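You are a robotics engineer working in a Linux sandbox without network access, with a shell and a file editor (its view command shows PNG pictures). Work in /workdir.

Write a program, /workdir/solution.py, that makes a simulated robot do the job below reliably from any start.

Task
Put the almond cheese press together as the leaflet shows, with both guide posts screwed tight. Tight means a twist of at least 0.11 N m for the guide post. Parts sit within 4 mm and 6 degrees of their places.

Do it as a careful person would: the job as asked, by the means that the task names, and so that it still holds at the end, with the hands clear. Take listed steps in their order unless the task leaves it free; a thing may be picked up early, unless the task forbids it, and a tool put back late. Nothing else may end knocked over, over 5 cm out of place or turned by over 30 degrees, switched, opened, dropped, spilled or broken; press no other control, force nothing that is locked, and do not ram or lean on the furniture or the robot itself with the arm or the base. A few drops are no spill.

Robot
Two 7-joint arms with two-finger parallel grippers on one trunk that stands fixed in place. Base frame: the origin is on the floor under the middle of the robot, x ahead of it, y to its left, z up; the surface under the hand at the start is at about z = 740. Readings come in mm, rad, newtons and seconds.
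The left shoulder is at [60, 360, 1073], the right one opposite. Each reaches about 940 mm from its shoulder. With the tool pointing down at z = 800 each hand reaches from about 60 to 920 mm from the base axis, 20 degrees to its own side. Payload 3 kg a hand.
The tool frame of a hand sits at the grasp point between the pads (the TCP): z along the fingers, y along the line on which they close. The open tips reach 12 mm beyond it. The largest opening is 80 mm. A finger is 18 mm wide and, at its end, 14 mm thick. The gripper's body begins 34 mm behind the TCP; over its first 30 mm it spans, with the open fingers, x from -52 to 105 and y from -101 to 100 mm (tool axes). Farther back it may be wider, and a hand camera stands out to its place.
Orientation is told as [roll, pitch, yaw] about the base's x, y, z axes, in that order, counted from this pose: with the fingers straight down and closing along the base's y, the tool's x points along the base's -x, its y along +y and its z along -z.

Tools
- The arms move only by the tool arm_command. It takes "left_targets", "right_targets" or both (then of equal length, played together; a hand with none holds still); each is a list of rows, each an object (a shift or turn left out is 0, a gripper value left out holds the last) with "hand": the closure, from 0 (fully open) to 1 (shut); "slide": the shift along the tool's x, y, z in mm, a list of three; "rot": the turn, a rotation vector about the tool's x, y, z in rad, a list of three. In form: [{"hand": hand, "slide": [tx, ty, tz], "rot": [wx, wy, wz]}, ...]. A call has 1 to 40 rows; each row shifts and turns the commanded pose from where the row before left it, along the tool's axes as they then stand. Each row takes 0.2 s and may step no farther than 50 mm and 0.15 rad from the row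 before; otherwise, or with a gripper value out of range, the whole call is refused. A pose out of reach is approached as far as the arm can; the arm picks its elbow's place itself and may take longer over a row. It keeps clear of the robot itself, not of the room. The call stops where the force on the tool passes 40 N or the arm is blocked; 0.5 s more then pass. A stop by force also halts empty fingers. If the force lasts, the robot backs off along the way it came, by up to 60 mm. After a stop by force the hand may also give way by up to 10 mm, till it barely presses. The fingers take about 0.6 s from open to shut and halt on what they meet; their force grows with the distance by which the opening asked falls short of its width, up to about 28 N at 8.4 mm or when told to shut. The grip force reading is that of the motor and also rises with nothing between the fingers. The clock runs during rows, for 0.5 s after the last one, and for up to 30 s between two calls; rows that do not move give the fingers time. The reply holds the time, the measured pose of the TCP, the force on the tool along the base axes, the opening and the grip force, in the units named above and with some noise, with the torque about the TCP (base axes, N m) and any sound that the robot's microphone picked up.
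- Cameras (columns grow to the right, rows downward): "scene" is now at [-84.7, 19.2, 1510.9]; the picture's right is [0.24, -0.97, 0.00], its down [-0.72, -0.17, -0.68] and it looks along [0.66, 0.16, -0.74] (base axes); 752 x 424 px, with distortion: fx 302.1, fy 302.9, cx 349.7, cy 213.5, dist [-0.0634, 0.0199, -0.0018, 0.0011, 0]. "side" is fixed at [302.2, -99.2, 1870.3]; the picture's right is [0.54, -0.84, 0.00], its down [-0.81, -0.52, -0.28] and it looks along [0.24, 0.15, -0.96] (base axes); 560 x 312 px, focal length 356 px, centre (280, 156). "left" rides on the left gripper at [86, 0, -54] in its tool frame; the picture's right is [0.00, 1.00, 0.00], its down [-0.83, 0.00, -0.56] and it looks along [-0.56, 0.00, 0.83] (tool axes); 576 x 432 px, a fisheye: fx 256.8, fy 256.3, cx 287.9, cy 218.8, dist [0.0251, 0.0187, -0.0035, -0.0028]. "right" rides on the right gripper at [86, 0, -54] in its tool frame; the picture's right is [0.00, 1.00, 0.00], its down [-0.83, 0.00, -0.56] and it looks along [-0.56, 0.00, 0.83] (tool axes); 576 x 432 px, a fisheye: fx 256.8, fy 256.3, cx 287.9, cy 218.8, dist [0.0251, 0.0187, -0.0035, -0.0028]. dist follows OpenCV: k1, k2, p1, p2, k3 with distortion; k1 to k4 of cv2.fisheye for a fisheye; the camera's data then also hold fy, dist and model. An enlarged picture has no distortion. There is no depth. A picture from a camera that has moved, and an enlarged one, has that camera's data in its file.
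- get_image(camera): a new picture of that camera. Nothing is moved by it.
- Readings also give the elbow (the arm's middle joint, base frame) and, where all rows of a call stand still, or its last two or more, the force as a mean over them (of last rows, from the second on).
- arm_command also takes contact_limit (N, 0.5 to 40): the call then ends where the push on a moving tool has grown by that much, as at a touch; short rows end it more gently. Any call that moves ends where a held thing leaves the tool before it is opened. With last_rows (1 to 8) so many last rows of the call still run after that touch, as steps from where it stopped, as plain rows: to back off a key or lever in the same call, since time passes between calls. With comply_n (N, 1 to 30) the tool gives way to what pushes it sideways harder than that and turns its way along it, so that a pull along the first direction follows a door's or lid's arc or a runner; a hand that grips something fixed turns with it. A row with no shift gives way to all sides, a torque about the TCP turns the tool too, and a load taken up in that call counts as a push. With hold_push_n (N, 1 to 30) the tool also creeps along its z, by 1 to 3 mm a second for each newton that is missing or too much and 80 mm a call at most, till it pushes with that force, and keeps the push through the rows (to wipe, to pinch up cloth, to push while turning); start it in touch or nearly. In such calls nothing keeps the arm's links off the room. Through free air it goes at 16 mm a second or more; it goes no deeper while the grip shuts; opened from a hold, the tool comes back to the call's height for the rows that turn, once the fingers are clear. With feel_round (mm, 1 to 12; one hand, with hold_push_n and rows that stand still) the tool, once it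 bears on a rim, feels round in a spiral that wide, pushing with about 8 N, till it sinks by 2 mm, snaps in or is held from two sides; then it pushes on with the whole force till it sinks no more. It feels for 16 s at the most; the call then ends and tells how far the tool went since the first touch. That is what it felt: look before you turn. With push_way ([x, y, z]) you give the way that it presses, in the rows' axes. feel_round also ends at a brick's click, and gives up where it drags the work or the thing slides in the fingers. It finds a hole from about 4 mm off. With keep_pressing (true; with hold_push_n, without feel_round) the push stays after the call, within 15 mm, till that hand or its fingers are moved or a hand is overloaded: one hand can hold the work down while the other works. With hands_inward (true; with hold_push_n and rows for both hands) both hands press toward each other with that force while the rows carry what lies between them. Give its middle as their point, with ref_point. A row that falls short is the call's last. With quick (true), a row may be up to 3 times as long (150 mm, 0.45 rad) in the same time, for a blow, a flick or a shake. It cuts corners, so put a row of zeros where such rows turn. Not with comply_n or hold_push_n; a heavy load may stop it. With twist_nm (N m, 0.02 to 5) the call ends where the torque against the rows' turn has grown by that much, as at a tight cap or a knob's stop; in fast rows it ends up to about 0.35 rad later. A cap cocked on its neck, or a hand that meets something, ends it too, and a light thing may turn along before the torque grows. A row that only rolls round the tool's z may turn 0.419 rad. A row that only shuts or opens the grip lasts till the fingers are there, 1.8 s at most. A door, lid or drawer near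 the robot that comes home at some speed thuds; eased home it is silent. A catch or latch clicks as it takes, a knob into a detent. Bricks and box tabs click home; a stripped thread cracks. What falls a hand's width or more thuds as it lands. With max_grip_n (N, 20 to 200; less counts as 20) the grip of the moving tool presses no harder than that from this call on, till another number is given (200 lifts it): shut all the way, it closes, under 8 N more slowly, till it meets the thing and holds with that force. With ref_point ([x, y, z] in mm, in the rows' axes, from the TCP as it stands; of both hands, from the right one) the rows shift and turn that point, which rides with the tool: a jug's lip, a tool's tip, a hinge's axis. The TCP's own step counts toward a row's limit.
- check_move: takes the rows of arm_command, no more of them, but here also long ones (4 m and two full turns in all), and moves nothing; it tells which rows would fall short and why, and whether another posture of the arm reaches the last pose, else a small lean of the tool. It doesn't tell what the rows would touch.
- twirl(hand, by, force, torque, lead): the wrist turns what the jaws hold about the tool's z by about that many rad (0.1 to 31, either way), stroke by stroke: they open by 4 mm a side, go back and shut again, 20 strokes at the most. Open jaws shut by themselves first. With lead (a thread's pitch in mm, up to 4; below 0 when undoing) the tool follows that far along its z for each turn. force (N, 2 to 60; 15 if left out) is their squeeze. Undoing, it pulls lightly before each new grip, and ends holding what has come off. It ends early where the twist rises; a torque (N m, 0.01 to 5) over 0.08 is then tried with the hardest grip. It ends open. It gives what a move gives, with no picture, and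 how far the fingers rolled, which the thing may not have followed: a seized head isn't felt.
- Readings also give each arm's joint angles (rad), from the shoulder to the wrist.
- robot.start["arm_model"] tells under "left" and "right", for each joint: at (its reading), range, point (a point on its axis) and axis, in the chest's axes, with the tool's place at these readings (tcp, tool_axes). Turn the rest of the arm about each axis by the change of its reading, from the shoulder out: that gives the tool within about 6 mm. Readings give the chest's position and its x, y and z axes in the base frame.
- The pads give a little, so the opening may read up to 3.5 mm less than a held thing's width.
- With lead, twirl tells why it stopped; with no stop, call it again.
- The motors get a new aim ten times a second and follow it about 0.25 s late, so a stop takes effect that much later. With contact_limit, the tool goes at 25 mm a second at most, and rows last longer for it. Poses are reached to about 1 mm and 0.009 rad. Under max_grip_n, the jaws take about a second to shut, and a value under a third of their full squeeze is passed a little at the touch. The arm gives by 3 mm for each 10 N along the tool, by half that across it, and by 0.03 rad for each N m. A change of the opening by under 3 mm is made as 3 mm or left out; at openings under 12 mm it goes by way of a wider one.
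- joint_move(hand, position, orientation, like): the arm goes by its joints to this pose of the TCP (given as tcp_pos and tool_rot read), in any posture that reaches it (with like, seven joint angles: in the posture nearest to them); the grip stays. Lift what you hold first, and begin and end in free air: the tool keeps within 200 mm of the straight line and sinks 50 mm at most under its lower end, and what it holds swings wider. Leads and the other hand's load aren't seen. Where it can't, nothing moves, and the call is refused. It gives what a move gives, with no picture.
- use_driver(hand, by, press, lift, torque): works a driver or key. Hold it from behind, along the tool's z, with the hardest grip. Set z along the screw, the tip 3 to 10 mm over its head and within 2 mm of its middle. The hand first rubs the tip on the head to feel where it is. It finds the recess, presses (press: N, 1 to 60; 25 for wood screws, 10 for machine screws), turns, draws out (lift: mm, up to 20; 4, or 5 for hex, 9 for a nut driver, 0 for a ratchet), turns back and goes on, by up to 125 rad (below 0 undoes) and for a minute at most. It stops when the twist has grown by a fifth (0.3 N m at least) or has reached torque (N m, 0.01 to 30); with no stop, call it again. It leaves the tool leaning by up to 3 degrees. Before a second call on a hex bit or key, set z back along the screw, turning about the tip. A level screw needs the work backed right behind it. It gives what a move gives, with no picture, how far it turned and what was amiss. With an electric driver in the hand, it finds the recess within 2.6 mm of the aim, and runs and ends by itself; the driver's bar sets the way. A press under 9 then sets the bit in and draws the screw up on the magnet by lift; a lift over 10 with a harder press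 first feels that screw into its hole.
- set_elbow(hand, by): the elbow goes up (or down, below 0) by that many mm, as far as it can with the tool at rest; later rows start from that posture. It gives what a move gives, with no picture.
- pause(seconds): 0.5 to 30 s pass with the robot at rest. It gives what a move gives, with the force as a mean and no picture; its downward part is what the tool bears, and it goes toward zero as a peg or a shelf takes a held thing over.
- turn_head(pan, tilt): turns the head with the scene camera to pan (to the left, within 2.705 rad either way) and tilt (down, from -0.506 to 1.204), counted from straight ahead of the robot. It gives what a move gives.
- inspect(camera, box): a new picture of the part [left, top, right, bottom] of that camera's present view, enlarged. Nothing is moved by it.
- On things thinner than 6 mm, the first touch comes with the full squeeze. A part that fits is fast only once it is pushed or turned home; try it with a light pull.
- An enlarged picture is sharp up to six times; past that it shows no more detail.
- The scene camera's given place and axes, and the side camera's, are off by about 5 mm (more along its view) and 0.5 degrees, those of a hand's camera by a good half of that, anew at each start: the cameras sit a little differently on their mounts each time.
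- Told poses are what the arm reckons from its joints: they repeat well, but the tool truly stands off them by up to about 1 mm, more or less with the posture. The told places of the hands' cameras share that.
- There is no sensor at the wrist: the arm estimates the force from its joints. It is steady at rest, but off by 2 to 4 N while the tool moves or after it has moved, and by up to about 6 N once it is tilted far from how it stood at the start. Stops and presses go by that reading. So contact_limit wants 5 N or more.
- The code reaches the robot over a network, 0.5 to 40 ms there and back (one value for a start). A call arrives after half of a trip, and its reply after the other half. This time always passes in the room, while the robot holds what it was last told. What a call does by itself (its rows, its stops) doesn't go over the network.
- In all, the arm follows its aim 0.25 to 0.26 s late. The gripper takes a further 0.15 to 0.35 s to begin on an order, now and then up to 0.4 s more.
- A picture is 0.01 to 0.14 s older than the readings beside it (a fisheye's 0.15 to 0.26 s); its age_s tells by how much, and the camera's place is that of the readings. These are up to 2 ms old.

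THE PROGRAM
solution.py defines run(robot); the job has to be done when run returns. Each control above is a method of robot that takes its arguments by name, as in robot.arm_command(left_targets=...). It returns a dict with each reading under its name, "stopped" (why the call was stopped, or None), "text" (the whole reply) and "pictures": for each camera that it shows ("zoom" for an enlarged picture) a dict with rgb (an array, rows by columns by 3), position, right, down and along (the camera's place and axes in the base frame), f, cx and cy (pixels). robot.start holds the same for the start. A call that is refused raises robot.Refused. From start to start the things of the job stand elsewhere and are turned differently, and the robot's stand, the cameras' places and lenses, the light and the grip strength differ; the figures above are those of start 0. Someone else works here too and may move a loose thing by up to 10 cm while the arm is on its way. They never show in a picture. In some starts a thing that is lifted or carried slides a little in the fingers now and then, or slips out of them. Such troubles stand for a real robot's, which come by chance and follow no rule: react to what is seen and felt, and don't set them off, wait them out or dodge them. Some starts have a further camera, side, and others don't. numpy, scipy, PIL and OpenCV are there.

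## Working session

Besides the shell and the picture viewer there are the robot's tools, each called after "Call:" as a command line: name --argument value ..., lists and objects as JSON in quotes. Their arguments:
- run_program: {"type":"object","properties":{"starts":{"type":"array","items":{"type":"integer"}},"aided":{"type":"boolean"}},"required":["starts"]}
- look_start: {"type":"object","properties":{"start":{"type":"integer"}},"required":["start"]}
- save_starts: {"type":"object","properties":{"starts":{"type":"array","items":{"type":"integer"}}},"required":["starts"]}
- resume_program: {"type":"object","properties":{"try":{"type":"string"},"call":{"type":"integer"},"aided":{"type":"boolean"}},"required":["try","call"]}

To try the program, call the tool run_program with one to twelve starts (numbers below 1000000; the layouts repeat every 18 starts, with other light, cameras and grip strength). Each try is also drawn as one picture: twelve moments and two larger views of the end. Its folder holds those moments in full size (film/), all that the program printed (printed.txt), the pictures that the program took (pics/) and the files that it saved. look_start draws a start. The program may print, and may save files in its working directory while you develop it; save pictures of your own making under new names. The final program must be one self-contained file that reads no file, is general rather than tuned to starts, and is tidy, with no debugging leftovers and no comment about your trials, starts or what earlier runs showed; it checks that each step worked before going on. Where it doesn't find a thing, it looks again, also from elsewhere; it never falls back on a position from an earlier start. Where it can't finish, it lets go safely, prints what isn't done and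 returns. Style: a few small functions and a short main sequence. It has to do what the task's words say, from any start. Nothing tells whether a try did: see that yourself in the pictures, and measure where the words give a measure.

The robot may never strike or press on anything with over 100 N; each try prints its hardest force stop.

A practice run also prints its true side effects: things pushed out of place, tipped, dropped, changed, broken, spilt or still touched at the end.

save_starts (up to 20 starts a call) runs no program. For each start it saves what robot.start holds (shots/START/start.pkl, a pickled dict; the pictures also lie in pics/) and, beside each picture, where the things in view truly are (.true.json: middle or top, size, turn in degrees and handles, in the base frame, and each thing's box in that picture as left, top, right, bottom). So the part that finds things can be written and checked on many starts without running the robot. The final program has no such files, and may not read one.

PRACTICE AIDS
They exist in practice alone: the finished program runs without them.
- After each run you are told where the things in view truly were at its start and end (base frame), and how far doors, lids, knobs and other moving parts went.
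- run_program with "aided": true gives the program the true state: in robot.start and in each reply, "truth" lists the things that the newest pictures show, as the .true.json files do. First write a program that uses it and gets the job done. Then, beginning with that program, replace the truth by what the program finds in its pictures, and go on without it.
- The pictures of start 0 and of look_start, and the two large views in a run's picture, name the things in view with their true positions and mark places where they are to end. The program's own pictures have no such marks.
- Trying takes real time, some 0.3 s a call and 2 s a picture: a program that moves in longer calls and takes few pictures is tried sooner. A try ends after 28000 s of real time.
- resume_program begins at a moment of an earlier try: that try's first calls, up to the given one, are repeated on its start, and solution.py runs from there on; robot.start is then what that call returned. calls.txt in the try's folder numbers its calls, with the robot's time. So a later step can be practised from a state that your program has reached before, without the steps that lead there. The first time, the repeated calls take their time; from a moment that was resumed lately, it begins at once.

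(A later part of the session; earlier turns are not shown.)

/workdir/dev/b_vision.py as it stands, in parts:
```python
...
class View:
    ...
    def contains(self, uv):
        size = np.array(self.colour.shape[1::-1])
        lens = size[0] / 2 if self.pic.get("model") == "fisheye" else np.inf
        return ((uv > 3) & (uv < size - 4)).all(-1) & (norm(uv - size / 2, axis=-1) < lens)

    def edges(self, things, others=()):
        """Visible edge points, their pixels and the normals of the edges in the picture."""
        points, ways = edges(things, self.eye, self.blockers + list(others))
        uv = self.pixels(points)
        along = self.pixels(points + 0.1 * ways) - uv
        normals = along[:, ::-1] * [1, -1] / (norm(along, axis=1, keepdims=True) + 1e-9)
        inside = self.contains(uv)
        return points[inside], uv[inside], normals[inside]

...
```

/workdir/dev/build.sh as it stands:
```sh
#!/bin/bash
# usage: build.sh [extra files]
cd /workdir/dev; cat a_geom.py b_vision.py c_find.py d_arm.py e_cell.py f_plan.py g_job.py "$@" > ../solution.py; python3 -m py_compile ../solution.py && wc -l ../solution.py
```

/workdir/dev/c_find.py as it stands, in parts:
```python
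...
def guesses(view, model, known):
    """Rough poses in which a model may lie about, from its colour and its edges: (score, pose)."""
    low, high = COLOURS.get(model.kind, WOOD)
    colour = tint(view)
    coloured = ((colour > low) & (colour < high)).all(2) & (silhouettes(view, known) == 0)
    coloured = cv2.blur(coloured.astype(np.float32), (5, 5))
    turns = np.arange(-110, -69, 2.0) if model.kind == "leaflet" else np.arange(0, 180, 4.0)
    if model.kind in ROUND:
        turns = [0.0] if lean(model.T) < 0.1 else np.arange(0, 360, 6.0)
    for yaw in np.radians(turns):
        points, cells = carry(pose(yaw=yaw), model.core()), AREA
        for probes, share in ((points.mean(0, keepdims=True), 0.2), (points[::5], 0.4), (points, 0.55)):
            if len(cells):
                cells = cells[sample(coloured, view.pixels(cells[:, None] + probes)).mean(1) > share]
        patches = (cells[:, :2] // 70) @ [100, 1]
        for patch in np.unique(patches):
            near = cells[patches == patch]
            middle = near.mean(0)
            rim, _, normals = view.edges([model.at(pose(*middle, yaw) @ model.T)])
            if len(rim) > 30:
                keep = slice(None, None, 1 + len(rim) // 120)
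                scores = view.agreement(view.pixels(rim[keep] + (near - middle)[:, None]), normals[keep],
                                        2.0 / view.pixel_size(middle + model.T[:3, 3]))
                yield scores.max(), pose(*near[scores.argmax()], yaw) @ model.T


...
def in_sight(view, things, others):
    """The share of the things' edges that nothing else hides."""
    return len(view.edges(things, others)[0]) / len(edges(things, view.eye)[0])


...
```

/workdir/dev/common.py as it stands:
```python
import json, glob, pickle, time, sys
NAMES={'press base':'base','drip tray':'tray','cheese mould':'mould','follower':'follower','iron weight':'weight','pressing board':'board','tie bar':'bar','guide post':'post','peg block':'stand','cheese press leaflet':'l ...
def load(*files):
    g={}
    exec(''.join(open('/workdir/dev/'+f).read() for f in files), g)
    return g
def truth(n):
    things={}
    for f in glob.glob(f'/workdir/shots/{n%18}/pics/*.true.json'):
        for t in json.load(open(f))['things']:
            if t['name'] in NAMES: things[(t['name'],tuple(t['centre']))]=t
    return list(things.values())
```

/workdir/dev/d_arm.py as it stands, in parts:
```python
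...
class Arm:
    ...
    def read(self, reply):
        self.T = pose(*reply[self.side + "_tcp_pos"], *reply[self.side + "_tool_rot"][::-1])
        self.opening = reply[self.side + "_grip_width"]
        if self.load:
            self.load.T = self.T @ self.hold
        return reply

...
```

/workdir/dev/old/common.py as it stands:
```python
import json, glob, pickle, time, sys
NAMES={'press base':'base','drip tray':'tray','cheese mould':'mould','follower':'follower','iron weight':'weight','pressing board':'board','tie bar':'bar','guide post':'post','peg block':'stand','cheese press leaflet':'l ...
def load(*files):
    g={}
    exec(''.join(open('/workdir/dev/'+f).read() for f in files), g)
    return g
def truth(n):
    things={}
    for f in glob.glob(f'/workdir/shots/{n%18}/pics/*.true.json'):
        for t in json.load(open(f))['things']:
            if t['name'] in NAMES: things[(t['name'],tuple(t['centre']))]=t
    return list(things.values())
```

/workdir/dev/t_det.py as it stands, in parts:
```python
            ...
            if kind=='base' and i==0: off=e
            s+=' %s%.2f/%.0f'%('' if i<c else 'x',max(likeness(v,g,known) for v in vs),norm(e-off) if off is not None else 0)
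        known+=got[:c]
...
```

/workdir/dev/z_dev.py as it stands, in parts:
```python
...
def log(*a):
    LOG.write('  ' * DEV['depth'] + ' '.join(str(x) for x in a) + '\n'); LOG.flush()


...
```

```bash
cd /workdir/dev; sed -i 's/likeness(v,g,known)/likeness(v,[g],known)/' t_det.py; cat t_det.py; (python3 t_det.py 0 > /tmp/p0 2>&1 &  python3 t_det.py 1 > /tmp/p1 2>&1; wait); cat /tmp/p0 /tmp/p1 | cut -c1-330
```

```text
from common import *
globals().update(load('a_geom.py','b_vision.py','c_find.py'))
for f in sorted(glob.glob('/workdir/runs/007_start*/shots.pkl'))[int(sys.argv[1])::2]:
    n=int(f.split('start')[1].split('/')[0]); d=pickle.load(open(f,'rb'))
    views=[View(d[k]) for k in 'ab']; known=[]; s=''; t0=time.time()
    tr=truth(n); off=None
    for kind,c in COUNT.items():
        vs=[View(d['full'])] if kind=='leaflet' else views
        t1=time.time()
        if kind=='post':
            st=[k for k in known if k.kind=='stand']
            got=confirm([(v,Thing('post',k.T@pose(x,0,14))) for v in vs for k in st for x in (-32,32)],known)
        else: got=detect(vs,kind,known)
        s+=' %s(%.0fs):'%(kind[:3],time.time()-t1)
        for i,g in enumerate(got):
            cand=[np.array(t['centre'][:2]) for t in tr if NAMES[t['name']]==kind]
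            if kind=='leaflet': cand=[np.array(t['centre'][:2])-96.5*np.array([-np.sin(np.radians(t['yaw'])),np.cos(np.radians(t['yaw']))]) for t in tr if NAMES[t['name']]==kind]
            e=min([g.xy-p for p in cand],key=norm) if cand else np.zeros(2)
            if kind=='base' and i==0: off=e
            s+=' %s%.2f/%.0f'%('' if i<c else 'x',max(likeness(v,[g],known) for v in vs),norm(e-off) if off is not None else 0)
        known+=got[:c]
        if len(got)<c: s+=' MISSING'
    bare,cl=chart(views,known)
    im=np.zeros((77,121,3),np.uint8)
    for p in bare: im[int((1020-p[0])/10),int((700-p[1])/10)]=(0,90,0)
    for p in cl: im[int((1020-p[0])/10),int((700-p[1])/10)]=(0,0,100+int(p[2]-740))
    for k in known:
        for p in k.surface():
            if p[0]<1020: im[int((1020-p[0])/10),int((700-p[1])/10),0]=255
    cv2.imwrite('/workdir/pics/ch%d.png'%n,cv2.resize(im,None,fx=3,fy=3,interpolation=0))
    print(n,'%.0fs'%(time.time()-t0),s,flush=True)
19 29s  bas(8s): 0.66/0 lea(6s): 0.80/3 x0.79/2 x0.79/2 x0.79/2 x0.78/1 boa(4s): 0.60/0 bar(2s): 0.92/1 x0.44/466 sta(2s): 0.79/2 pos(0s): 0.58/1 0.58/0 tra(5s): 0.66/1 mou(0s): 0.88/1 0.87/1 fol(0s): 0.74/2 0.71/3 wei(0s): 0.79/1 0.73/1
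21 27s  bas(8s): 0.50/0 lea(5s): 0.55/27 x0.55/27 x0.53/33 x0.52/24 x0.50/40 boa(4s): 0.51/4 bar(3s): 0.73/8 x0.52/531 x0.46/505 sta(2s): 0.74/10 x0.45/391 pos(0s): 0.56/18 0.53/16 tra(4s): 0.54/8 mou(0s): 0.85/4 0.84/11 fol(0s): 0.74/9 0.70/8 wei(0s): 0.77/10 0.74/5
23 23s  bas(7s): 0.63/0 lea(5s): 0.75/11 x0.72/11 x0.72/11 x0.62/11 boa(3s): 0.59/2 bar(2s): 0.88/2 x0.48/533 sta(2s): 0.76/2 x0.48/345 pos(0s): 0.58/7 0.55/5 tra(4s): 0.64/4 mou(0s): 0.87/3 0.86/4 fol(0s): 0.79/2 0.73/5 wei(0s): 0.75/1 0.68/5
25 27s  bas(8s): 0.65/0 lea(4s): 0.83/7 x0.83/7 x0.83/7 x0.79/7 x0.66/7 boa(4s): 0.51/3 bar(3s): 0.89/2 x0.45/550 sta(2s): 0.76/4 x0.46/269 pos(0s): 0.58/3 0.55/2 tra(4s): 0.64/2 mou(0s): 0.87/4 0.85/2 fol(0s): 0.74/8 0.72/6 wei(0s): 0.72/7 0.70/7
27 30s  bas(9s): 0.65/0 lea(5s): 0.78/13 x0.78/13 x0.78/13 x0.77/13 x0.77/13 boa(5s): 0.57/2 bar(3s): 0.89/0 x0.44/423 sta(2s): 0.77/3 x0.51/303 pos(0s): 0.55/13 0.54/4 tra(5s): 0.57/4 mou(0s): 0.86/1 0.86/2 fol(0s): 0.79/1 0.72/0 wei(0s): 0.80/2 0.75/0
32 27s  bas(8s): 0.64/0 lea(5s): 0.82/7 x0.81/7 x0.80/7 x0.79/7 x0.48/7 boa(4s): 0.62/2 bar(2s): 0.90/2 x0.45/504 sta(3s): 0.77/7 pos(0s): 0.56/7 0.55/7 tra(4s): 0.56/4 mou(0s): 0.88/3 0.87/3 fol(0s): 0.77/3 0.74/4 wei(0s): 0.70/3 0.68/6
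20 27s  bas(8s): 0.65/0 lea(5s): 0.81/5 x0.80/5 x0.80/5 x0.53/5 x0.48/5 boa(4s): 0.59/1 bar(2s): 0.89/1 x0.42/630 sta(2s): 0.79/2 pos(0s): 0.54/2 0.53/2 tra(4s): 0.52/1 mou(0s): 0.87/1 0.87/2 fol(0s): 0.80/4 0.79/3 wei(0s): 0.71/4 0.66/4
22 28s  bas(8s): 0.65/0 lea(5s): 0.81/2 x0.81/2 x0.81/2 x0.81/2 x0.81/2 boa(4s): 0.52/1 bar(2s): 0.90/3 sta(2s): 0.77/2 x0.44/266 pos(0s): 0.59/5 0.57/4 tra(5s): 0.59/3 mou(0s): 0.88/2 0.86/2 fol(0s): 0.74/1 0.73/2 wei(0s): 0.79/2 0.72/1
24 23s  bas(7s): 0.64/0 lea(5s): 0.77/21 x0.77/21 x0.77/21 x0.67/21 x0.42/21 boa(3s): 0.55/1 bar(2s): 0.90/0 x0.46/523 x0.42/428 sta(2s): 0.77/3 pos(0s): 0.56/3 0.54/3 tra(3s): 0.66/1 mou(0s): 0.88/2 0.87/0 x0.45/58 fol(0s): 0.71/3 0.69/5 wei(0s): 0.71/2 0.69/3
26 23s  bas(7s): 0.64/0 lea(5s): 0.73/2 x0.71/1 x0.71/1 x0.59/14 x0.59/6 boa(3s): 0.60/1 bar(2s): 0.94/1 x0.44/500 sta(2s): 0.75/1 x0.42/398 pos(0s): 0.59/1 0.51/2 tra(4s): 0.70/1 mou(0s): 0.87/1 0.86/0 fol(0s): 0.71/1 0.68/2 wei(0s): 0.72/1 0.70/0
29 26s  bas(9s): 0.56/0 lea(4s): 0.61/26 x0.61/26 x0.60/26 x0.55/26 x0.51/26 boa(4s): 0.54/4 bar(2s): 0.80/4 sta(2s): 0.77/7 pos(0s): 0.53/11 0.44/11 tra(4s): 0.57/11 mou(0s): 0.85/14 0.84/10 fol(0s): 0.78/8 0.76/5 wei(0s): 0.75/5 0.72/10
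34 25s  bas(8s): 0.62/0 lea(5s): 0.68/21 x0.67/21 x0.67/21 x0.66/21 x0.45/21 boa(3s): 0.55/1 bar(2s): 0.89/6 sta(2s): 0.75/2 pos(0s): 0.59/4 0.58/2 tra(5s): 0.54/4 mou(0s): 0.86/3 0.84/6 fol(0s): 0.78/6 0.72/4 wei(0s): 0.74/6 0.73/4
```

```bash
cd /workdir/dev; python3 - <<'E'
s=open('b_vision.py').read()
s=s.replace('''    def edges(self, things, others=()):
        """Visible edge points, their pixels and the normals of the edges in the picture."""''','''    def edges(self, things, others=(), spacing=4.0):
        """Visible edge points so many pixels apart, their pixels and the edges' normals in the picture."""''')
s=s.replace('''        inside = self.contains(uv)
        return points[inside], uv[inside], normals[inside]''','''        keep = np.flatnonzero(self.contains(uv))
        keep = keep[np.unique(uv[keep] // spacing @ [1, 1e6], return_index=True)[1]]
        return points[keep], uv[keep], normals[keep]''')
open('b_vision.py','w').write(s)
s=open('c_find.py').read()
s=s.replace("len(view.edges(things, others)[0]) /","len(view.edges(things, others, 0.01)[0]) /").replace("len(rim) > 30","len(rim) > 20")
open('c_find.py','w').write(s)
E
(python3 t_det.py 0 > /tmp/p0 2>&1 &  python3 t_det.py 1 > /tmp/p1 2>&1; wait); cat /tmp/p0 /tmp/p1 | sed 's/([0-9]*s)//g; s/lea:.*boa/boa/' | cut -c1-330; ./build.sh z_dev.py
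```

```text
19 28s  bas: 0.78/0 boa: 0.82/0 bar: 0.94/1 sta: 0.78/1 x0.47/292 pos: 0.67/0 0.66/1 tra: 0.70/1 mou: 0.88/1 0.87/2 fol: 0.78/2 0.76/2 wei: 0.82/1 0.78/1
21 28s  bas: 0.65/0 x0.46/254 boa: 0.77/5 bar: 0.83/6 x0.55/585 sta: 0.78/11 x0.44/367 pos: 0.70/20 0.65/17 tra: 0.58/8 mou: 0.86/3 0.84/6 fol: 0.79/9 0.78/7 wei: 0.80/8 0.78/5
23 26s  bas: 0.77/0 x0.42/192 boa: 0.81/2 bar: 0.91/2 x0.57/533 sta: 0.78/3 x0.51/345 pos: 0.66/7 0.59/6 tra: 0.70/4 mou: 0.86/4 0.86/3 fol: 0.81/3 0.76/5 wei: 0.79/1 0.75/4
25 31s  bas: 0.78/0 boa: 0.73/2 bar: 0.92/3 x0.43/649 sta: 0.78/4 x0.47/269 x0.45/919 pos: 0.68/3 0.61/2 tra: 0.69/2 mou: 0.88/3 0.87/2 fol: 0.76/7 0.76/6 wei: 0.77/6 0.74/7
27 32s  bas: 0.76/0 boa: 0.82/2 x0.51/238 bar: 0.92/0 sta: 0.76/4 pos: 0.68/5 0.63/5 tra: 0.61/4 mou: 0.88/3 0.88/2 fol: 0.80/1 0.74/1 wei: 0.79/2 0.77/0
32 27s  bas: 0.76/0 boa: 0.84/2 bar: 0.92/4 x0.43/480 sta: 0.76/7 x0.46/7 pos: 0.65/7 0.64/7 tra: 0.62/3 mou: 0.88/3 0.87/3 fol: 0.77/4 0.77/4 wei: 0.76/3 0.73/6
20 27s  bas: 0.77/0 boa: 0.85/2 bar: 0.93/2 sta: 0.78/1 pos: 0.63/1 0.61/1 tra: 0.59/0 mou: 0.86/1 0.86/3 fol: 0.82/3 0.81/4 wei: 0.74/4 0.69/4
22 29s  bas: 0.77/0 boa: 0.78/1 bar: 0.92/3 sta: 0.77/2 x0.51/267 pos: 0.66/4 0.63/5 tra: 0.64/3 mou: 0.87/2 0.85/2 fol: 0.76/1 0.74/2 wei: 0.79/2 0.77/1
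24 27s  bas: 0.78/0 boa: 0.80/1 bar: 0.92/1 sta: 0.77/3 x0.49/359 x0.47/317 pos: 0.66/4 0.60/3 tra: 0.69/1 mou: 0.88/2 0.87/1 x0.50/60 fol: 0.75/3 0.73/4 wei: 0.78/2 0.76/2
26 26s  bas: 0.76/0 boa: 0.79/1 bar: 0.95/1 x0.48/500 sta: 0.77/1 x0.44/360 pos: 0.66/1 0.53/3 tra: 0.74/2 mou: 0.87/0 0.86/1 fol: 0.71/1 0.70/2 wei: 0.75/0 0.75/1
29 28s  bas: 0.71/0 x0.48/248 boa: 0.79/5 bar: 0.88/4 sta: 0.80/8 pos: 0.66/11 0.49/11 tra: 0.64/12 mou: 0.87/13 0.86/11 fol: 0.82/8 0.78/4 wei: 0.80/4 0.78/8
34 25s  bas: 0.74/0 x0.42/250 boa: 0.82/1 bar: 0.92/6 sta: 0.78/1 pos: 0.70/4 0.65/3 tra: 0.59/4 mou: 0.87/3 0.85/6 fol: 0.80/6 0.75/4 wei: 0.77/6 0.77/5
1225 ../solution.py
```

Call:
run_program --starts '[2,3,4,5,6,7,8,9]' --aided true

```text
start 2: the program ran to its end; ended at 872 s after 497 calls; force stops 0; side effects: none; picture: runs/011_start2/film.png
truly, at the start (base frame, mm): press base middle [696.0, 92.0, 759.0], turned -87.0 degrees; drip tray middle [613.0, 336.0, 752.0], turned 91.0 degrees; cheese mould middle [545.0, 104.0, 767.0], turned -144.0 degrees; follower middle [552.0, -264.0, 777.0], turned 117.0 degrees; iron weight middle [830.0, -104.0, 755.0], turned -99.0 degrees; cheese mould middle [722.0, -127.0, 767.0], turned -141.0 degrees; follower middle [606.0, -141.0, 777.0], turned -95.0 degrees; iron weight middle [763.0, -220.0, 755.0], turned -128.0 degrees; pressing board middle [831.0, 122.0, 761.0], turned -92.0 degrees; tie bar middle [475.0, -74.0, 748.0], turned 111.0 degrees; guide post middle [755.0, 355.0, 838.0], turned -58.0 degrees; guide post middle [789.0, 301.0, 838.0], turned -58.0 degrees; peg block middle [772.0, 328.0, 754.0], turned -58.0 degrees
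truly, at the end (base frame, mm): press base middle [696.0, 90.0, 759.0], turned -87.0 degrees; drip tray middle [697.0, 91.0, 778.0], turned 93.0 degrees; cheese mould middle [693.0, 129.0, 797.0], turned -125.0 degrees; follower middle [699.0, 53.0, 811.0], turned 120.0 degrees; iron weight middle [693.0, 139.0, 880.0], turned -36.0 degrees; cheese mould middle [699.0, 53.0, 797.0], turned -138.0 degrees; follower middle [694.0, 129.0, 811.0], turned -62.0 degrees; iron weight middle [699.0, 44.0, 880.0], turned -96.0 degrees; pressing board middle [696.0, 91.0, 870.0], turned 93.0 degrees; tie bar middle [696.0, 91.0, 924.0], turned 93.0 degrees; guide post middle [701.0, -10.0, 851.0], turned -84.0 degrees; guide post middle [691.0, 190.0, 851.0], turned -65.0 degrees; teal stick lid middle [601.0, 630.0, 804.0], turned 0.0 degrees; yellow stick lid middle [643.0, 630.0, 804.0], turned 0.0 degrees
real 1063 s cpu 71 s

start 3: the program ran to its end; ended at 887 s after 520 calls; force stops 0; side effects: none; picture: runs/011_start3/film.png
truly, at the start (base frame, mm): press base middle [663.0, 56.0, 759.0], turned -87.0 degrees; drip tray middle [569.0, 300.0, 752.0], turned -10.0 degrees; cheese mould middle [437.0, -119.0, 767.0], turned -42.0 degrees; follower middle [460.0, 73.0, 777.0], turned -166.0 degrees; iron weight middle [554.0, -298.0, 755.0], turned -86.0 degrees; cheese mould middle [592.0, -163.0, 767.0], turned 83.0 degrees; follower middle [885.0, -249.0, 777.0], turned 155.0 degrees; iron weight middle [738.0, -182.0, 755.0], turned -160.0 degrees; pressing board middle [774.0, 55.0, 761.0], turned -87.0 degrees; tie bar middle [544.0, 18.0, 748.0], turned 90.0 degrees; guide post middle [750.0, 328.0, 838.0], turned -81.0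 degrees; guide post middle [761.0, 265.0, 838.0], turned -81.0 degrees; peg block middle [755.0, 297.0, 754.0], turned -81.0 degrees; carrying knob middle [633.0, 480.0, 792.0], turned -90.0 degrees; cheese press leaflet middle [929.0, 71.0, 873.0], turned -89.0 degrees; yellow stick lid middle [593.0, 580.0, 804.0], turned 0.0 degrees
truly, at the end (base frame, mm): press base middle [662.0, 56.0, 759.0], turned -87.0 degrees; drip tray middle [661.0, 57.0, 778.0], turned -87.0 degrees; cheese mould middle [664.0, 20.0, 797.0], turned -68.0 degrees; follower middle [659.0, 97.0, 811.0], turned -148.0 degrees; iron weight middle [664.0, 9.0, 880.0], turned -38.0 degrees; cheese mould middle [659.0, 97.0, 797.0], turned 116.0 degrees; follower middle [665.0, 19.0, 811.0], turned 98.0 degrees; iron weight middle [660.0, 104.0, 880.0], turned 82.0 degrees; pressing board middle [662.0, 57.0, 870.0], turned -87.0 degrees; tie bar middle [662.0, 56.0, 924.0], turned 93.0 degrees; guide post middle [668.0, -43.0, 851.0], turned -102.0 degrees; guide post middle [656.0, 156.0, 851.0], turned -86.0 degrees; teal stick lid middle [551.0, 580.0, 804.0], turned 0.0 degrees; yellow stick lid middle [593.0, 580.0, 804.0], turned 0.0 degrees; pink stick lid middle [636.0, 580.0, 804.0], turned 0.0 degrees
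real 1109 s cpu 74 s

start 4: the program ran to its end; ended at 871 s after 479 calls; force stops 0; side effects: none; picture: runs/011_start4/film.png
truly, at the start (base frame, mm): press base middle [666.0, 174.0, 759.0], turned -95.0 degrees; drip tray middle [474.0, 454.0, 752.0], turned -64.0 degrees; cheese mould middle [619.0, -160.0, 767.0], turned -107.0 degrees; follower middle [766.0, -209.0, 777.0], turned 34.0 degrees; iron weight middle [438.0, 6.0, 755.0], turned -90.0 degrees; cheese mould middle [617.0, -9.0, 767.0], turned 100.0 degrees; follower middle [520.0, -24.0, 777.0], turned -44.0 degrees; iron weight middle [764.0, -60.0, 755.0], turned 62.0 degrees; pressing board middle [773.0, 150.0, 761.0], turned -90.0 degrees; tie bar middle [446.0, 147.0, 748.0], turned -17.0 degrees; guide post middle [696.0, 452.0, 838.0], turned -91.0 degrees; guide post middle [695.0, 388.0, 838.0], turned -91.0 degrees; peg block middle [696.0, 420.0, 754.0], turned -91.0 degrees
truly, at the end (base frame, mm): press base middle [663.0, 174.0, 759.0], turned -97.0 degrees; drip tray middle [663.0, 174.0, 778.0], turned -98.0 degrees; cheese mould middle [657.0, 137.0, 797.0], turned -70.0 degrees; follower middle [657.0, 136.0, 811.0], turned 25.0 degrees; iron weight middle [659.0, 126.0, 880.0], turned -98.0 degrees; cheese mould middle [668.0, 212.0, 797.0], turned -162.0 degrees; follower middle [667.0, 212.0, 811.0], turned -14.0 degrees; iron weight middle [670.0, 221.0, 880.0], turned 144.0 degrees; pressing board middle [664.0, 174.0, 870.0], turned 83.0 degrees; tie bar middle [663.0, 174.0, 924.0], turned -98.0 degrees; guide post middle [651.0, 75.0, 851.0], turned -127.0 degrees; guide post middle [676.0, 273.0, 851.0], turned -78.0 degrees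; teal stick lid middle [551.0, 680.0, 804.0], turned 0.0 degrees; yellow stick lid middle [593.0, 680.0, 804.0], turned 0.0 degrees; pink stick lid middle [636.0, 680.0, 804.0], turned 0.0 degrees; carrying knob middle [633.0, 580.0, 792.0], turned -90.0 degrees
real 1240 s cpu 74 s

start 5: the program ran to its end; ended at 804 s after 430 calls; force stops 0; side effects: none; picture: runs/011_start5/film.png
truly, at the start (base frame, mm): press base middle [649.0, 36.0, 759.0], turned -88.0 degrees; drip tray middle [563.0, 334.0, 752.0], turned 104.0 degrees; cheese mould middle [419.0, -1.0, 767.0], turned -36.0 degrees; follower middle [425.0, -86.0, 777.0], turned -2.0 degrees; iron weight middle [618.0, -144.0, 755.0], turned 50.0 degrees; cheese mould middle [495.0, -197.0, 767.0], turned -31.0 degrees; follower middle [647.0, -358.0, 777.0], turned -137.0 degrees; iron weight middle [773.0, -248.0, 755.0], turned -49.0 degrees; pressing board middle [766.0, -15.0, 761.0], turned -89.0 degrees; tie bar middle [527.0, 47.0, 748.0], turned -93.0 degrees; guide post middle [765.0, 324.0, 838.0], turned -103.0 degrees; guide post middle [750.0, 261.0, 838.0], turned -103.0 degrees; peg block middle [758.0, 292.0, 754.0], turned -103.0 degrees; carrying knob middle [633.0, 480.0, 792.0], turned -90.0 degrees
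truly, at the end (base frame, mm): press base middle [649.0, 36.0, 759.0], turned -89.0 degrees; drip tray middle [650.0, 36.0, 778.0], turned 91.0 degrees; cheese mould middle [649.0, 75.0, 797.0], turned -4.0 degrees; follower middle [439.0, -147.0, 777.0], turned -4.0 degrees; iron weight middle [618.0, -144.0, 755.0], turned 50.0 degrees; cheese mould middle [651.0, -1.0, 797.0], turned -59.0 degrees; follower middle [647.0, -358.0, 777.0], turned -137.0 degrees; iron weight middle [773.0, -248.0, 755.0], turned -49.0 degrees; pressing board middle [400.0, 224.0, 761.0], turned 90.0 degrees; tie bar middle [349.0, -176.0, 748.0], turned -90.0 degrees; guide post middle [651.0, -64.0, 851.0], turned -148.0 degrees; guide post middle [646.0, 136.0, 851.0], turned -101.0 degrees
Setback: the follower is not where it was.
Setback: the follower did not come up.
Setback: the follower is not where it was.
Setback: the follower is not where it was.
Setback: the follower is not where it was.
Setback: the follower is not where it was.
Traceback (most recent call last):
  File "solution.py", line 1222, in run
    _run(Spy(robot))
    ~~~~^^^^^^^^^^^^
  File "solution.py", line 1098, in run
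    persist(cell, fit, kind, x)
    ~~~~~~~^^^^^^^^^^^^^^^^^^^^
  File "solution.py", line 969, in persist
    raise Trouble("the setbacks did not end")
<run_path>.Trouble: the setbacks did not end

real 1054 s cpu 81 s

start 6: the program ran to its end; ended at 1085 s after 700 calls; force stops 0; side effects: none; picture: runs/011_start6/film.png
truly, at the start (base frame, mm): press base middle [716.0, 55.0, 759.0], turned -89.0 degrees; drip tray middle [480.0, 116.0, 752.0], turned 91.0 degrees; cheese mould middle [679.0, -167.0, 767.0], turned -158.0 degrees; follower middle [899.0, -309.0, 777.0], turned 0.0 degrees; iron weight middle [801.0, -188.0, 755.0], turned -118.0 degrees; cheese mould middle [475.0, -114.0, 767.0], turned -1.0 degrees; follower middle [674.0, -348.0, 777.0], turned 6.0 degrees; iron weight middle [778.0, -314.0, 755.0], turned 120.0 degrees; pressing board middle [823.0, 50.0, 761.0], turned -90.0 degrees; tie bar middle [576.0, 72.0, 748.0], turned -97.0 degrees; guide post middle [743.0, 311.0, 838.0], turned -72.0 degrees; guide post middle [763.0, 250.0, 838.0], turned -72.0 degrees; peg block middle [753.0, 281.0, 754.0], turned -72.0 degrees; carrying knob middle [683.0, 480.0, 792.0], turned -90.0 degrees
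truly, at the end (base frame, mm): press base middle [714.0, 57.0, 759.0], turned -88.0 degrees; drip tray middle [715.0, 58.0, 778.0], turned 92.0 degrees; cheese mould middle [713.0, 96.0, 797.0], turned -171.0 degrees; follower middle [712.0, 95.0, 811.0], turned 33.0 degrees; iron weight middle [713.0, 107.0, 880.0], turned -72.0 degrees; cheese mould middle [717.0, 20.0, 797.0], turned -13.0 degrees; follower middle [716.0, 20.0, 811.0], turned 24.0 degrees; iron weight middle [716.0, 11.0, 880.0], turned 167.0 degrees; pressing board middle [715.0, 59.0, 870.0], turned -88.0 degrees; tie bar middle [715.0, 58.0, 924.0], turned -89.0 degrees; guide post middle [717.0, -43.0, 851.0], turned -88.0 degrees; guide post middle [712.0, 157.0, 851.0], turned -67.0 degrees; teal stick lid middle [601.0, 580.0, 804.0], turned 0.0 degrees; yellow stick lid middle [643.0, 580.0, 804.0], turned 0.0 degrees
Setback: the left hand fell short.
Setback: the mould does not go home.
Setback: the mould does not go home.
real 1659 s cpu 88 s

start 7: the program ran to its end; ended at 619 s after 314 calls; force stops 0; side effects: press follower0 is still touched; picture: runs/011_start7/film.png
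truly, at the start (base frame, mm): press base middle [766.0, 173.0, 759.0], turned -90.0 degrees; drip tray middle [567.0, 251.0, 752.0], turned -9.0 degrees; cheese mould middle [767.0, -30.0, 767.0], turned -98.0 degrees; follower middle [910.0, -115.0, 777.0], turned -2.0 degrees; iron weight middle [807.0, -197.0, 755.0], turned -34.0 degrees; cheese mould middle [693.0, -120.0, 767.0], turned -21.0 degrees; follower middle [498.0, -196.0, 777.0], turned 104.0 degrees; iron weight middle [707.0, -233.0, 755.0], turned -1.0 degrees; pressing board middle [875.0, 188.0, 761.0], turned -91.0 degrees; tie bar middle [572.0, 43.0, 748.0], turned 70.0 degrees; guide post middle [785.0, 429.0, 838.0], turned -101.0 degrees; guide post middle [772.0, 366.0, 838.0], turned -101.0 degrees; peg block middle [778.0, 398.0, 754.0], turned -101.0 degrees; carrying knob middle [733.0, 580.0, 792.0], turned -90.0 degrees; teal stick lid middle [650.0, 680.0, 804.0], turned 0.0 degrees
truly, at the end (base frame, mm): press base middle [765.0, 172.0, 759.0], turned -91.0 degrees; drip tray middle [766.0, 172.0, 778.0], turned -91.0 degrees; cheese mould middle [766.0, 210.0, 797.0], turned -84.0 degrees; follower middle [909.0, -119.0, 803.0], turned -2.0 degrees; iron weight middle [807.0, -197.0, 755.0], turned -34.0 degrees; cheese mould middle [766.0, 134.0, 797.0], turned -22.0 degrees; follower middle [498.0, -196.0, 777.0], turned 104.0 degrees; iron weight middle [707.0, -233.0, 755.0], turned -1.0 degrees; pressing board middle [424.0, 0.0, 761.0], turned -90.0 degrees; tie bar middle [572.0, 43.0, 748.0], turned 70.0 degrees; guide post middle [764.0, 72.0, 851.0], turned -120.0 degrees; guide post middle [766.0, 272.0, 851.0], turned -60.0 degrees; cheese press leaflet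 middle [1017.0, 170.0, 873.0], turned -91.0 degrees; teal stick lid middle [650.0, 680.0, 804.0], turned 0.0 degrees
Setback: the follower is not in the fingers as it was.
Setback: the follower is not in the fingers as it was.
Setback: the follower is not in the fingers as it was.
Setback: the follower is not in the fingers as it was.
Setback: the follower is not in the fingers as it was.
Setback: the follower is not in the fingers as it was.
Traceback (most recent call last):
  File "solution.py", line 1222, in run
    _run(Spy(robot))
    ~~~~^^^^^^^^^^^^
  File "solution.py", line 1098, in run
    persist(cell, fit, kind, x)
    ~~~~~~~^^^^^^^^^^^^^^^^^^^^
  File "solution.py", line 969, in persist
    raise Trouble("the setbacks did not end")
<run_path>.Trouble: the setbacks did not end

real 838 s cpu 62 s

start 8: the program ran to its end; ended at 1013 s after 629 calls; force stops 0; side effects: none; picture: runs/011_start8/film.png
truly, at the start (base frame, mm): press base middle [661.0, 38.0, 759.0], turned -90.0 degrees; drip tray middle [510.0, 358.0, 752.0], turned 31.0 degrees; cheese mould middle [529.0, -153.0, 767.0], turned -43.0 degrees; follower middle [802.0, -227.0, 777.0], turned -75.0 degrees; iron weight middle [648.0, -218.0, 755.0], turned 64.0 degrees; cheese mould middle [557.0, -285.0, 767.0], turned 0.0 degrees; follower middle [886.0, -311.0, 777.0], turned 17.0 degrees; iron weight middle [669.0, -310.0, 755.0], turned -105.0 degrees; pressing board middle [765.0, 60.0, 761.0], turned -88.0 degrees; tie bar middle [442.0, 125.0, 748.0], turned 8.0 degrees; guide post middle [744.0, 299.0, 838.0], turned -128.0 degrees; guide post middle [705.0, 248.0, 838.0], turned -128.0 degrees; peg block middle [724.0, 274.0, 754.0], turned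 -128.0 degrees; carrying knob middle [633.0, 480.0, 792.0], turned -90.0 degrees; cheese press leaflet middle [930.0, 83.0, 873.0], turned -89.0 degrees; pink stick lid middle [636.0, 580.0, 804.0], turned 0.0 degrees
truly, at the end (base frame, mm): press base middle [662.0, 37.0, 759.0], turned -89.0 degrees; drip tray middle [662.0, 38.0, 778.0], turned -89.0 degrees; cheese mould middle [660.0, 76.0, 797.0], turned -12.0 degrees; follower middle [660.0, 76.0, 811.0], turned -82.0 degrees; iron weight middle [662.0, 84.0, 880.0], turned -54.0 degrees; cheese mould middle [661.0, -1.0, 797.0], turned 1.0 degrees; follower middle [662.0, -2.0, 811.0], turned -11.0 degrees; iron weight middle [664.0, -11.0, 880.0], turned -59.0 degrees; pressing board middle [663.0, 37.0, 870.0], turned -89.0 degrees; tie bar middle [442.0, 131.0, 755.0], turned 8.0 degrees; guide post middle [664.0, -63.0, 851.0], turned -149.0 degrees; guide post middle [661.0, 137.0, 851.0], turned -89.0 degrees; peg block middle [724.0, 274.0, 754.0], turned -128.0 degrees; carrying knob middle [633.0, 480.0, 792.0], turned -90.0 degrees
Setback: the follower is not in the fingers as it was.
Setback: the bar is not in the fingers as it was.
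Setback: the left hand was stopped: stopped in row 5 (left hand): the held thing left the tool; the commanded pose is now the measured one.
Setback: the bar is not where it was.
Setback: the bar is not where it was.
Setback: the bar is not where it was.
Setback: the bar is not where it was.
Traceback (most recent call last):
  File "solution.py", line 1222, in run
    _run(Spy(robot))
    ~~~~^^^^^^^^^^^^
  File "solution.py", line 1098, in run
    persist(cell, fit, kind, x)
    ~~~~~~~^^^^^^^^^^^^^^^^^^^^
  File "solution.py", line 969, in persist
    raise Trouble("the setbacks did not end")
<run_path>.Trouble: the setbacks did not end

real 1311 s cpu 98 s

start 9: the program ran to its end; ended at 977 s after 555 calls; force stops 0; side effects: none; picture: runs/011_start9/film.png
truly, at the start (base frame, mm): press base middle [647.0, 180.0, 759.0], turned -90.0 degrees; drip tray middle [632.0, 434.0, 752.0], turned -84.0 degrees; cheese mould middle [722.0, -37.0, 767.0], turned 175.0 degrees; follower middle [450.0, 254.0, 777.0], turned 37.0 degrees; iron weight middle [617.0, -20.0, 755.0], turned 153.0 degrees; cheese mould middle [798.0, -153.0, 767.0], turned 151.0 degrees; follower middle [662.0, -119.0, 777.0], turned 68.0 degrees; iron weight middle [442.0, 75.0, 755.0], turned -15.0 degrees; pressing board middle [791.0, 217.0, 761.0], turned -88.0 degrees; tie bar middle [550.0, 208.0, 748.0], turned -93.0 degrees; guide post middle [745.0, 465.0, 838.0], turned -89.0 degrees; guide post middle [746.0, 401.0, 838.0], turned -89.0 degrees; peg block middle [746.0, 433.0, 754.0], turned -89.0 degrees; carrying knob middle [633.0, 630.0, 792.0], turned -90.0 degrees
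truly, at the end (base frame, mm): press base middle [634.0, 185.0, 759.0], turned -95.0 degrees; drip tray middle [634.0, 185.0, 778.0], turned -96.0 degrees; cheese mould middle [637.0, 223.0, 797.0], turned -130.0 degrees; follower middle [638.0, 222.0, 811.0], turned 32.0 degrees; iron weight middle [639.0, 235.0, 880.0], turned 13.0 degrees; cheese mould middle [630.0, 147.0, 797.0], turned -154.0 degrees; follower middle [630.0, 146.0, 811.0], turned 124.0 degrees; iron weight middle [630.0, 138.0, 880.0], turned -20.0 degrees; pressing board middle [635.0, 186.0, 870.0], turned -95.0 degrees; tie bar middle [634.0, 186.0, 924.0], turned -95.0 degrees; guide post middle [625.0, 86.0, 851.0], turned -118.0 degrees; guide post middle [644.0, 285.0, 851.0], turned -94.0 degrees; teal stick lid middle [551.0, 730.0, 804.0], turned 0.0 degrees; yellow stick lid middle [593.0, 730.0, 804.0], turned 0.0 degrees; pink stick lid middle [636.0, 730.0, 804.0], turned 0.0 degrees; carrying knob middle [633.0, 630.0, 792.0], turned -90.0 degrees
Setback: the left hand was stopped: stopped in row 14 (left hand): the held thing left the tool; the commanded pose is now the measured one.
Setback: the board is not where it was.
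Setback: the left hand was stopped: stopped in row 4 (left hand): the held thing left the tool; the commanded pose is now the measured one.
real 1288 s cpu 91 s
```

```bash
cd /workdir; cat > dev/ev.sh <<'E'
#!/bin/bash
# usage: ev.sh folder before after [nth range]
grep -v "get_image\|inspect" $1/log.txt | sed 's/^ *//; s/arm_c //; s/{.contact_limit.: 7}/CL/; s/stopped in row/stop/; s/TRUE //' | awk -v B=$2 -v A=$3 '{l[NR]=$0} /!! TROUBLE/{ if(!(l[NR-1] ~ /!! TROUBLE/) && !(l[NR-1] ~ /^hold/ && l[NR-2] ~ /!! TROUBLE/)) t[++n]=NR} END{for(i=1;i<=n;i++) if(i>='${4:-1}' && i<='${5:-99}'){print "-----",i; for(k=t[i]-B;k<=t[i]+A;k++) print substr(l[k],1,215)}}'
E
chmod +x dev/ev.sh; dev/ev.sh runs/011_start5 12 0 1 3
```

```text
----- 1
#306 t640 r 23  [328.3, -709.4, 1099.1] [0.002, 0.003, -0.606] F [1.7, -0.2, 0.2] w 72.0 0.1 
#307 t645 l 21  [648.8, 73.8, 959.6] [0.001, 0.003, -1.019] F [0.3, 0.5, 1.2] w 37.8 0.2 
#308 t646 l 3  [649.8, 73.7, 869.2] [0.002, 0.0, -1.018] F [0.6, -0.2, 1.9] w 37.8 0.1 
fit78 base(649.2 36.3 739.9 | 1.597 0.000 0.000) d [-0.49 -0.03 -0.07 | 0.0000 0.0000 -0.0001] q 0.66 like 0.59 [649.0, 36.0] z[740.0, 779.0] yaw -89.0 tilt 0 err [0.25 0.34]
fit79 mould(650.1 75.3 770.2 | 1.598 0.000 0.000) d [0.48 0.78 0.20 | 0.0000 0.0000 -0.0000] q 0.79 like 0.54 [649.0, 75.0] z[770.0, 825.0] yaw -4.0 tilt 0 err [1.09 0.32]
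> take  follower(425.2 -85.3 740.0 | 0.000 0.000 0.000) Plan(1.90 left g(0.0 0.0 70.0 | 0.000 0.000 0.000) w24 from (425.2 -85.3 740.0 | -1.571 0.000 0.000) to (649.3 73.8 774.0 | -1.020 0.000 0.000))
#313 t650 l 1  [649.7, 73.4, 868.6] [0.002, 0.0, -1.018] F [0.4, -0.7, 1.8] w 37.8 0.0 
#314 t651 l 1  [649.1, 73.7, 898.9] [0.002, 0.0, -1.019] F [0.2, -1.6, 2.2] w 37.8 0.0 
#315 t653 l 8  [426.2, -85.1, 899.1] [0.003, 0.0, -1.568] F [0.7, -1.2, 0.9] w 37.8 0.1 
#316 t654 l 1  [424.0, -85.6, 870.2] [-0.005, -0.002, -1.578] F [0.1, -0.3, 1.6] w 37.8 0.0 
> glance  left follower(425.2 -85.3 740.0 | -1.571 0.000 0.000)
fit80 follower(428.1 -79.3 740.2 | -1.571 0.000 0.000) d [-0.02 -0.08 0.23 | 0.0000 0.0000 0.0000] q 0.32 like 0.10 [428.0, -140.0] z[740.0, 815.0] yaw 3.0 tilt 0 err [ 0.14 60.69]
!! TROUBLE the follower is not where it was
----- 2
#334 t677 l 1  [650.2, 74.4, 868.7] [0.0, 0.002, -1.017] F [1.8, 0.8, 2.7] w 37.8 0.1 
#335 t678 l 2  [650.4, 74.8, 913.6] [0.0, 0.002, -1.017] F [0.5, 1.7, 0.2] w 37.8 0.0 
#336 t680 l 9  [429.1, -141.2, 914.7] [-0.005, 0.0, -1.836] F [0.9, 0.5, 1.1] w 37.8 0.0 
#337 t681 l 2  [428.7, -141.3, 870.5] [0.004, -0.005, -1.833] F [-2.0, 0.2, 2.6] w 37.8 0.2 
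> glance  left follower(429.2 -141.0 740.0 | -1.833 0.000 0.000)
fit86 follower(428.1 -139.1 740.1 | -1.833 0.000 0.000) d [-0.45 0.29 0.07 | 0.0000 0.0000 0.0000] q 0.75 like 0.65 [428.0, -140.0] z[740.0, 815.0] yaw 3.0 tilt 0 err [0.06 0.85]
fit87 follower(428.2 -139.7 740.1 | -1.833 0.000 0.000) d [0.46 0.24 0.06 | 0.0000 0.0000 0.0000] q 0.89 like 0.58 [428.0, -140.0] z[740.0, 815.0] yaw 3.0 tilt 0 err [0.17 0.34]
#342 t684 l 1  [428.3, -140.0, 869.9] [0.002, 0.003, -1.833] F [-0.4, 0.4, 2.7] w 37.8 0.2 
#343 t688 l 20 CL [427.8, -139.4, 809.7] [0.0, 0.003, -1.833] F [-0.3, -0.8, 0.9] w 37.8 0.1 
#344 t689 l 1  [427.8, -139.5, 809.9] [0.002, 0.003, -1.833] F [-0.2, -0.9, 1.1] w 22.9 33.1 
#345 t691 l 4  [428.1, -139.1, 840.3] [0.002, 0.003, -1.833] F [0.1, 0.9, 0.5] w 0.0 26.0 stop 4 (left hand): the held thing left the tool; the commanded pose is now the 
TEXT stop 4 (left hand): the held thing left the tool; the commanded pose is now the measured one
!! TROUBLE the follower did not come up
----- 3
#356 t710 l 21  [648.8, 74.3, 956.8] [-0.007, 0.005, -1.024] F [0.2, 1.5, 0.8] w 38.0 0.0 
#357 t710 l 1  [650.5, 76.0, 959.2] [0.002, -0.002, -1.014] F [0.5, 0.4, 1.7] w 38.0 0.0 
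#358 t712 l 3  [650.6, 75.2, 869.0] [0.002, -0.002, -1.014] F [-0.7, 0.9, 0.9] w 38.0 0.0 
fit91 base(649.1 36.3 740.0 | 1.599 0.000 0.000) d [-0.37 -0.61 -0.05 | 0.0000 0.0000 -0.0001] q 0.65 like 0.59 [649.0, 36.0] z[740.0, 779.0] yaw -89.0 tilt 0 err [0.12 0.26]
fit92 mould(650.1 75.4 770.4 | 1.600 0.000 0.000) d [0.61 0.59 0.40 | 0.0000 0.0000 0.0000] q 0.76 like 0.53 [649.0, 75.0] z[770.0, 825.0] yaw -4.0 tilt 0 err [1.1  0.36]
> take  follower(421.4 -140.7 770.2 | -1.833 0.003 0.002) Plan(1.91 left g(0.0 0.0 70.0 | 0.000 0.000 0.000) w24 from (421.4 -140.7 770.2 | -1.833 0.003 0.002) to (650.1 75.1 774.0 | -1.018 0.000 0.000))
#363 t715 l 1  [650.5, 75.4, 868.9] [0.002, -0.002, -1.014] F [-0.6, 0.9, 1.0] w 38.0 0.0 
#364 t716 l 2  [649.8, 74.8, 913.4] [0.002, -0.002, -1.014] F [0.8, 1.2, 1.2] w 38.0 0.0 
#365 t718 l 9  [420.7, -140.4, 913.7] [0.002, 0.012, -1.839] F [0.8, -0.7, 0.7] w 38.0 0.0 
#366 t719 l 1  [420.8, -140.3, 900.9] [0.002, -0.003, -1.833] F [0.2, 0.4, 2.4] w 38.0 0.0 
> glance  left follower(421.4 -140.7 770.2 | -1.833 0.003 0.002)
fit93 follower(433.6 -128.6 770.5 | -1.833 0.003 0.002) d [-0.20 0.13 0.35 | 0.0000 0.0000 0.0000] q 0.39 like 0.10 [439.0, -147.0] z[740.0, 815.0] yaw -4.0 tilt 0 err [-5.42 18.43]
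!! TROUBLE the follower is not where it was
```

```bash
cd /workdir; dev/ev.sh runs/011_start7 12 1 1 1; dev/ev.sh runs/011_start9 9 0
```

```text
----- 1
#282 t590 l 1  [329.6, 710.0, 1100.5] [0.008, 0.002, 0.606] F [-0.4, 0.7, -2.0] w 72.5 0.0 
#283 t597 r 30  [908.3, -116.8, 869.9] [-0.003, 0.747, 3.14] F [-0.5, 1.6, 1.2] w 38.1 0.2 
> glance  right follower(908.7 -116.6 740.0 | 3.142 0.000 0.000)
fit70 follower(911.8 -119.5 740.1 | 3.142 0.000 0.000) d [-0.03 -0.14 0.14 | 0.0000 0.0000 0.0000] q 0.73 like 0.75 [910.0, -115.0] z[740.0, 815.0] yaw -2.0 tilt 0 err [ 1.76 -4.48]
fit71 follower(911.1 -119.8 739.8 | 3.142 0.000 0.000) d [0.69 0.32 -0.19 | 0.0000 0.0000 0.0000] q 0.93 like 0.66 [910.0, -115.0] z[740.0, 815.0] yaw -2.0 tilt 0 err [ 1.07 -4.8 ]
#288 t599 r 1  [910.4, -119.5, 869.9] [0.007, 0.75, -3.138] F [-0.8, 2.7, 1.4] w 38.1 0.1 
#289 t604 r 20 CL [911.6, -120.5, 810.1] [-0.005, 0.749, 3.139] F [-1.3, 2.5, 3.8] w 38.1 0.1 
#290 t605 r 1  [911.6, -120.5, 810.3] [-0.003, 0.749, 3.139] F [-1.4, 2.6, 3.8] w 22.9 42.1 
#291 t606 r 4  [911.4, -119.8, 840.3] [-0.005, 0.749, 3.139] F [-2.1, 4.0, -0.3] w 22.9 42.2 
> check_hold right
fit72 follower(911.0 -120.3 769.8 | -3.141 -0.001 -0.004) d [-0.22 0.71 0.07 | -0.0000 0.0002 0.0000] q 0.25 like 0.15 [909.0, -119.0] z[770.0, 845.0] yaw -2.0 tilt 0 err [ 2.02 -1.26]
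fit73 follower(896.2 -120.8 765.3 | -3.140 -0.180 -0.004) d [1.08 1.22 2.85 | -0.0001 -0.0143 0.0002] q 0.36 like 0.15 [909.0, -119.0] z[770.0, 845.0] yaw -2.0 tilt 0 err [-12.76  -1.76]
!! TROUBLE the follower is not in the fingers as it was
hold follower [0.59 0.00 0.14 | 0.0000 0.0000 0.0000] [909.0, -119.0] z[770.0, 845.0] yaw -2.0 tilt 0 err [ 1.8  -0.54]
----- 1
#55 t109 l 4  [787.9, 266.2, 802.4] [0.002, 0.0, -0.228] F [-1.2, -0.2, -2.0] w 9.5 42.5 
> check_hold left
fit11 board(790.2 218.2 770.0 | 1.604 -0.002 -0.002) d [0.13 0.07 -0.14 | 0.0005 -0.0003 -0.0005] q 0.69 like 0.59 [792.0, 218.0] z[770.0, 812.0] yaw -88.0 tilt 0 err [-1.79  0.22]
fit12 board(789.8 218.1 770.0 | 1.608 -0.006 0.014) d [-0.10 0.05 0.04 | 0.0016 -0.0005 0.0034] q 0.74 like 0.61 [792.0, 218.0] z[770.0, 812.0] yaw -88.0 tilt 0 err [-2.25  0.11]
hold board [0.74 0.10 -0.13 | 0.0002 0.0006 -0.0005] [792.0, 218.0] z[770.0, 812.0] yaw -88.0 tilt 0 err [-1.79  0.22]
> set_down  left (475.0 -150.0 740.0 | 1.571 0.000 0.000)
#58 t111 l 2  [787.8, 266.3, 873.2] [0.002, -0.002, -0.228] F [-1.0, 0.6, -1.0] w 9.5 43.2 
#59 t114 l 14  [472.5, -100.9, 873.8] [-0.002, 0.003, -0.267] F [-1.6, 0.3, -0.8] w 0.0 34.1 stop 14 (left hand): the held thing left the tool; the commanded pose is now the
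TEXT stop 14 (left hand): the held thing left the tool; the commanded pose is now the measured one
!! TROUBLE the left hand was stopped: stop 14 (left hand): the held thing left the tool; the commanded pose is now the measured one
----- 2
#372 t732 l 19  [632.1, 160.6, 975.9] [0.001, 0.004, -1.67] F [-0.8, 0.6, -0.6] w 65.8 0.0 
fit95 base(632.5 186.1 740.2 | 1.477 0.000 0.000) d [0.08 0.02 0.19 | 0.0000 0.0000 0.0024] q 0.68 like 0.71 [634.0, 185.0] z[740.0, 779.0] yaw -95.0 tilt 0 err [-1.49  1.07]
fit96 post(642.7 286.1 766.2 | 1.476 0.000 0.000) d [0.51 -0.75 0.19 | 0.0000 0.0000 -0.0004] q 0.83 like 0.58 [644.0, 285.0] z[766.0, 935.0] yaw -94.0 tilt 0 err [-1.31  1.07]
> take  board(470.3 -148.3 740.0 | 1.498 0.000 0.000) Plan(2.84 left g(24.0 0.0 16.0 | 0.000 0.000 0.000) w52 from (470.3 -148.3 740.0 | -1.644 0.000 0.000) to (634.0 184.5 849.0 | -1.667 0.000 0.000))
#377 t736 l 1  [631.6, 160.9, 975.8] [0.003, 0.0, -1.667] F [-1.8, 0.5, -0.7] w 65.8 0.0 
#378 t739 l 11  [469.4, -172.1, 950.6] [-0.004, 0.004, -1.639] F [-0.5, 1.0, 0.3] w 65.8 0.1 
#379 t740 l 4  [468.8, -173.6, 817.4] [-0.002, 0.0, -1.649] F [-0.9, 0.7, 0.8] w 65.8 0.0 
> glance  left board(470.3 -148.3 740.0 | -1.644 0.000 0.000)
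fit97 board(479.3 -145.1 739.8 | -1.650 0.000 0.000) d [-0.20 0.03 -0.24 | 0.0000 0.0000 -0.0008] q 0.31 like 0.10 [537.0, -83.0] z[740.0, 782.0] yaw -95.0 tilt 0 err [-57.67 -62.1 ]
!! TROUBLE the board is not where it was
----- 3
#436 t818 l 1  [615.6, -19.7, 759.5] [-0.004, 0.009, -2.356] F [-1.8, 0.9, 1.4] w 52.6 43.2 
#437 t819 l 4  [616.2, -19.3, 789.3] [-0.004, 0.007, -2.356] F [-1.8, 1.1, -4.8] w 52.6 43.6 
> check_hold left
fit114 weight(616.8 -18.1 770.0 | -2.356 0.006 -0.004) d [-0.36 -0.34 0.35 | -0.0001 -0.0011 -0.0000] q 0.98 like 0.49 [617.0, -19.0] z[770.0, 801.0] yaw 153.0 tilt 0 err [-0.19  0.9 ]
fit115 weight(616.6 -18.3 769.8 | -2.356 -0.001 -0.004) d [-0.38 -0.34 0.23 | 0.0000 0.0069 -0.0000] q 1.00 like 0.53 [617.0, -19.0] z[770.0, 801.0] yaw 153.0 tilt 0 err [-0.38  0.71]
hold weight [-1.02 -0.34 -0.15 | -0.0001 -0.0011 -0.0000] [617.0, -19.0] z[770.0, 801.0] yaw 153.0 tilt 0 err [-0.19  0.9 ]
> insert  left (638.0 234.8 865.0 | -1.663 0.000 0.000)
#440 t821 l 6  [615.8, -19.4, 898.1] [0.002, 0.007, -2.356] F [-0.9, 0.3, -0.2] w 0.0 31.9 stop 4 (left hand): the held thing left the tool; the commanded pose is now the 
TEXT stop 4 (left hand): the held thing left the tool; the commanded pose is now the measured one
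!! TROUBLE the left hand was stopped: stop 4 (left hand): the held thing left the tool; the commanded pose is now the measured one
```

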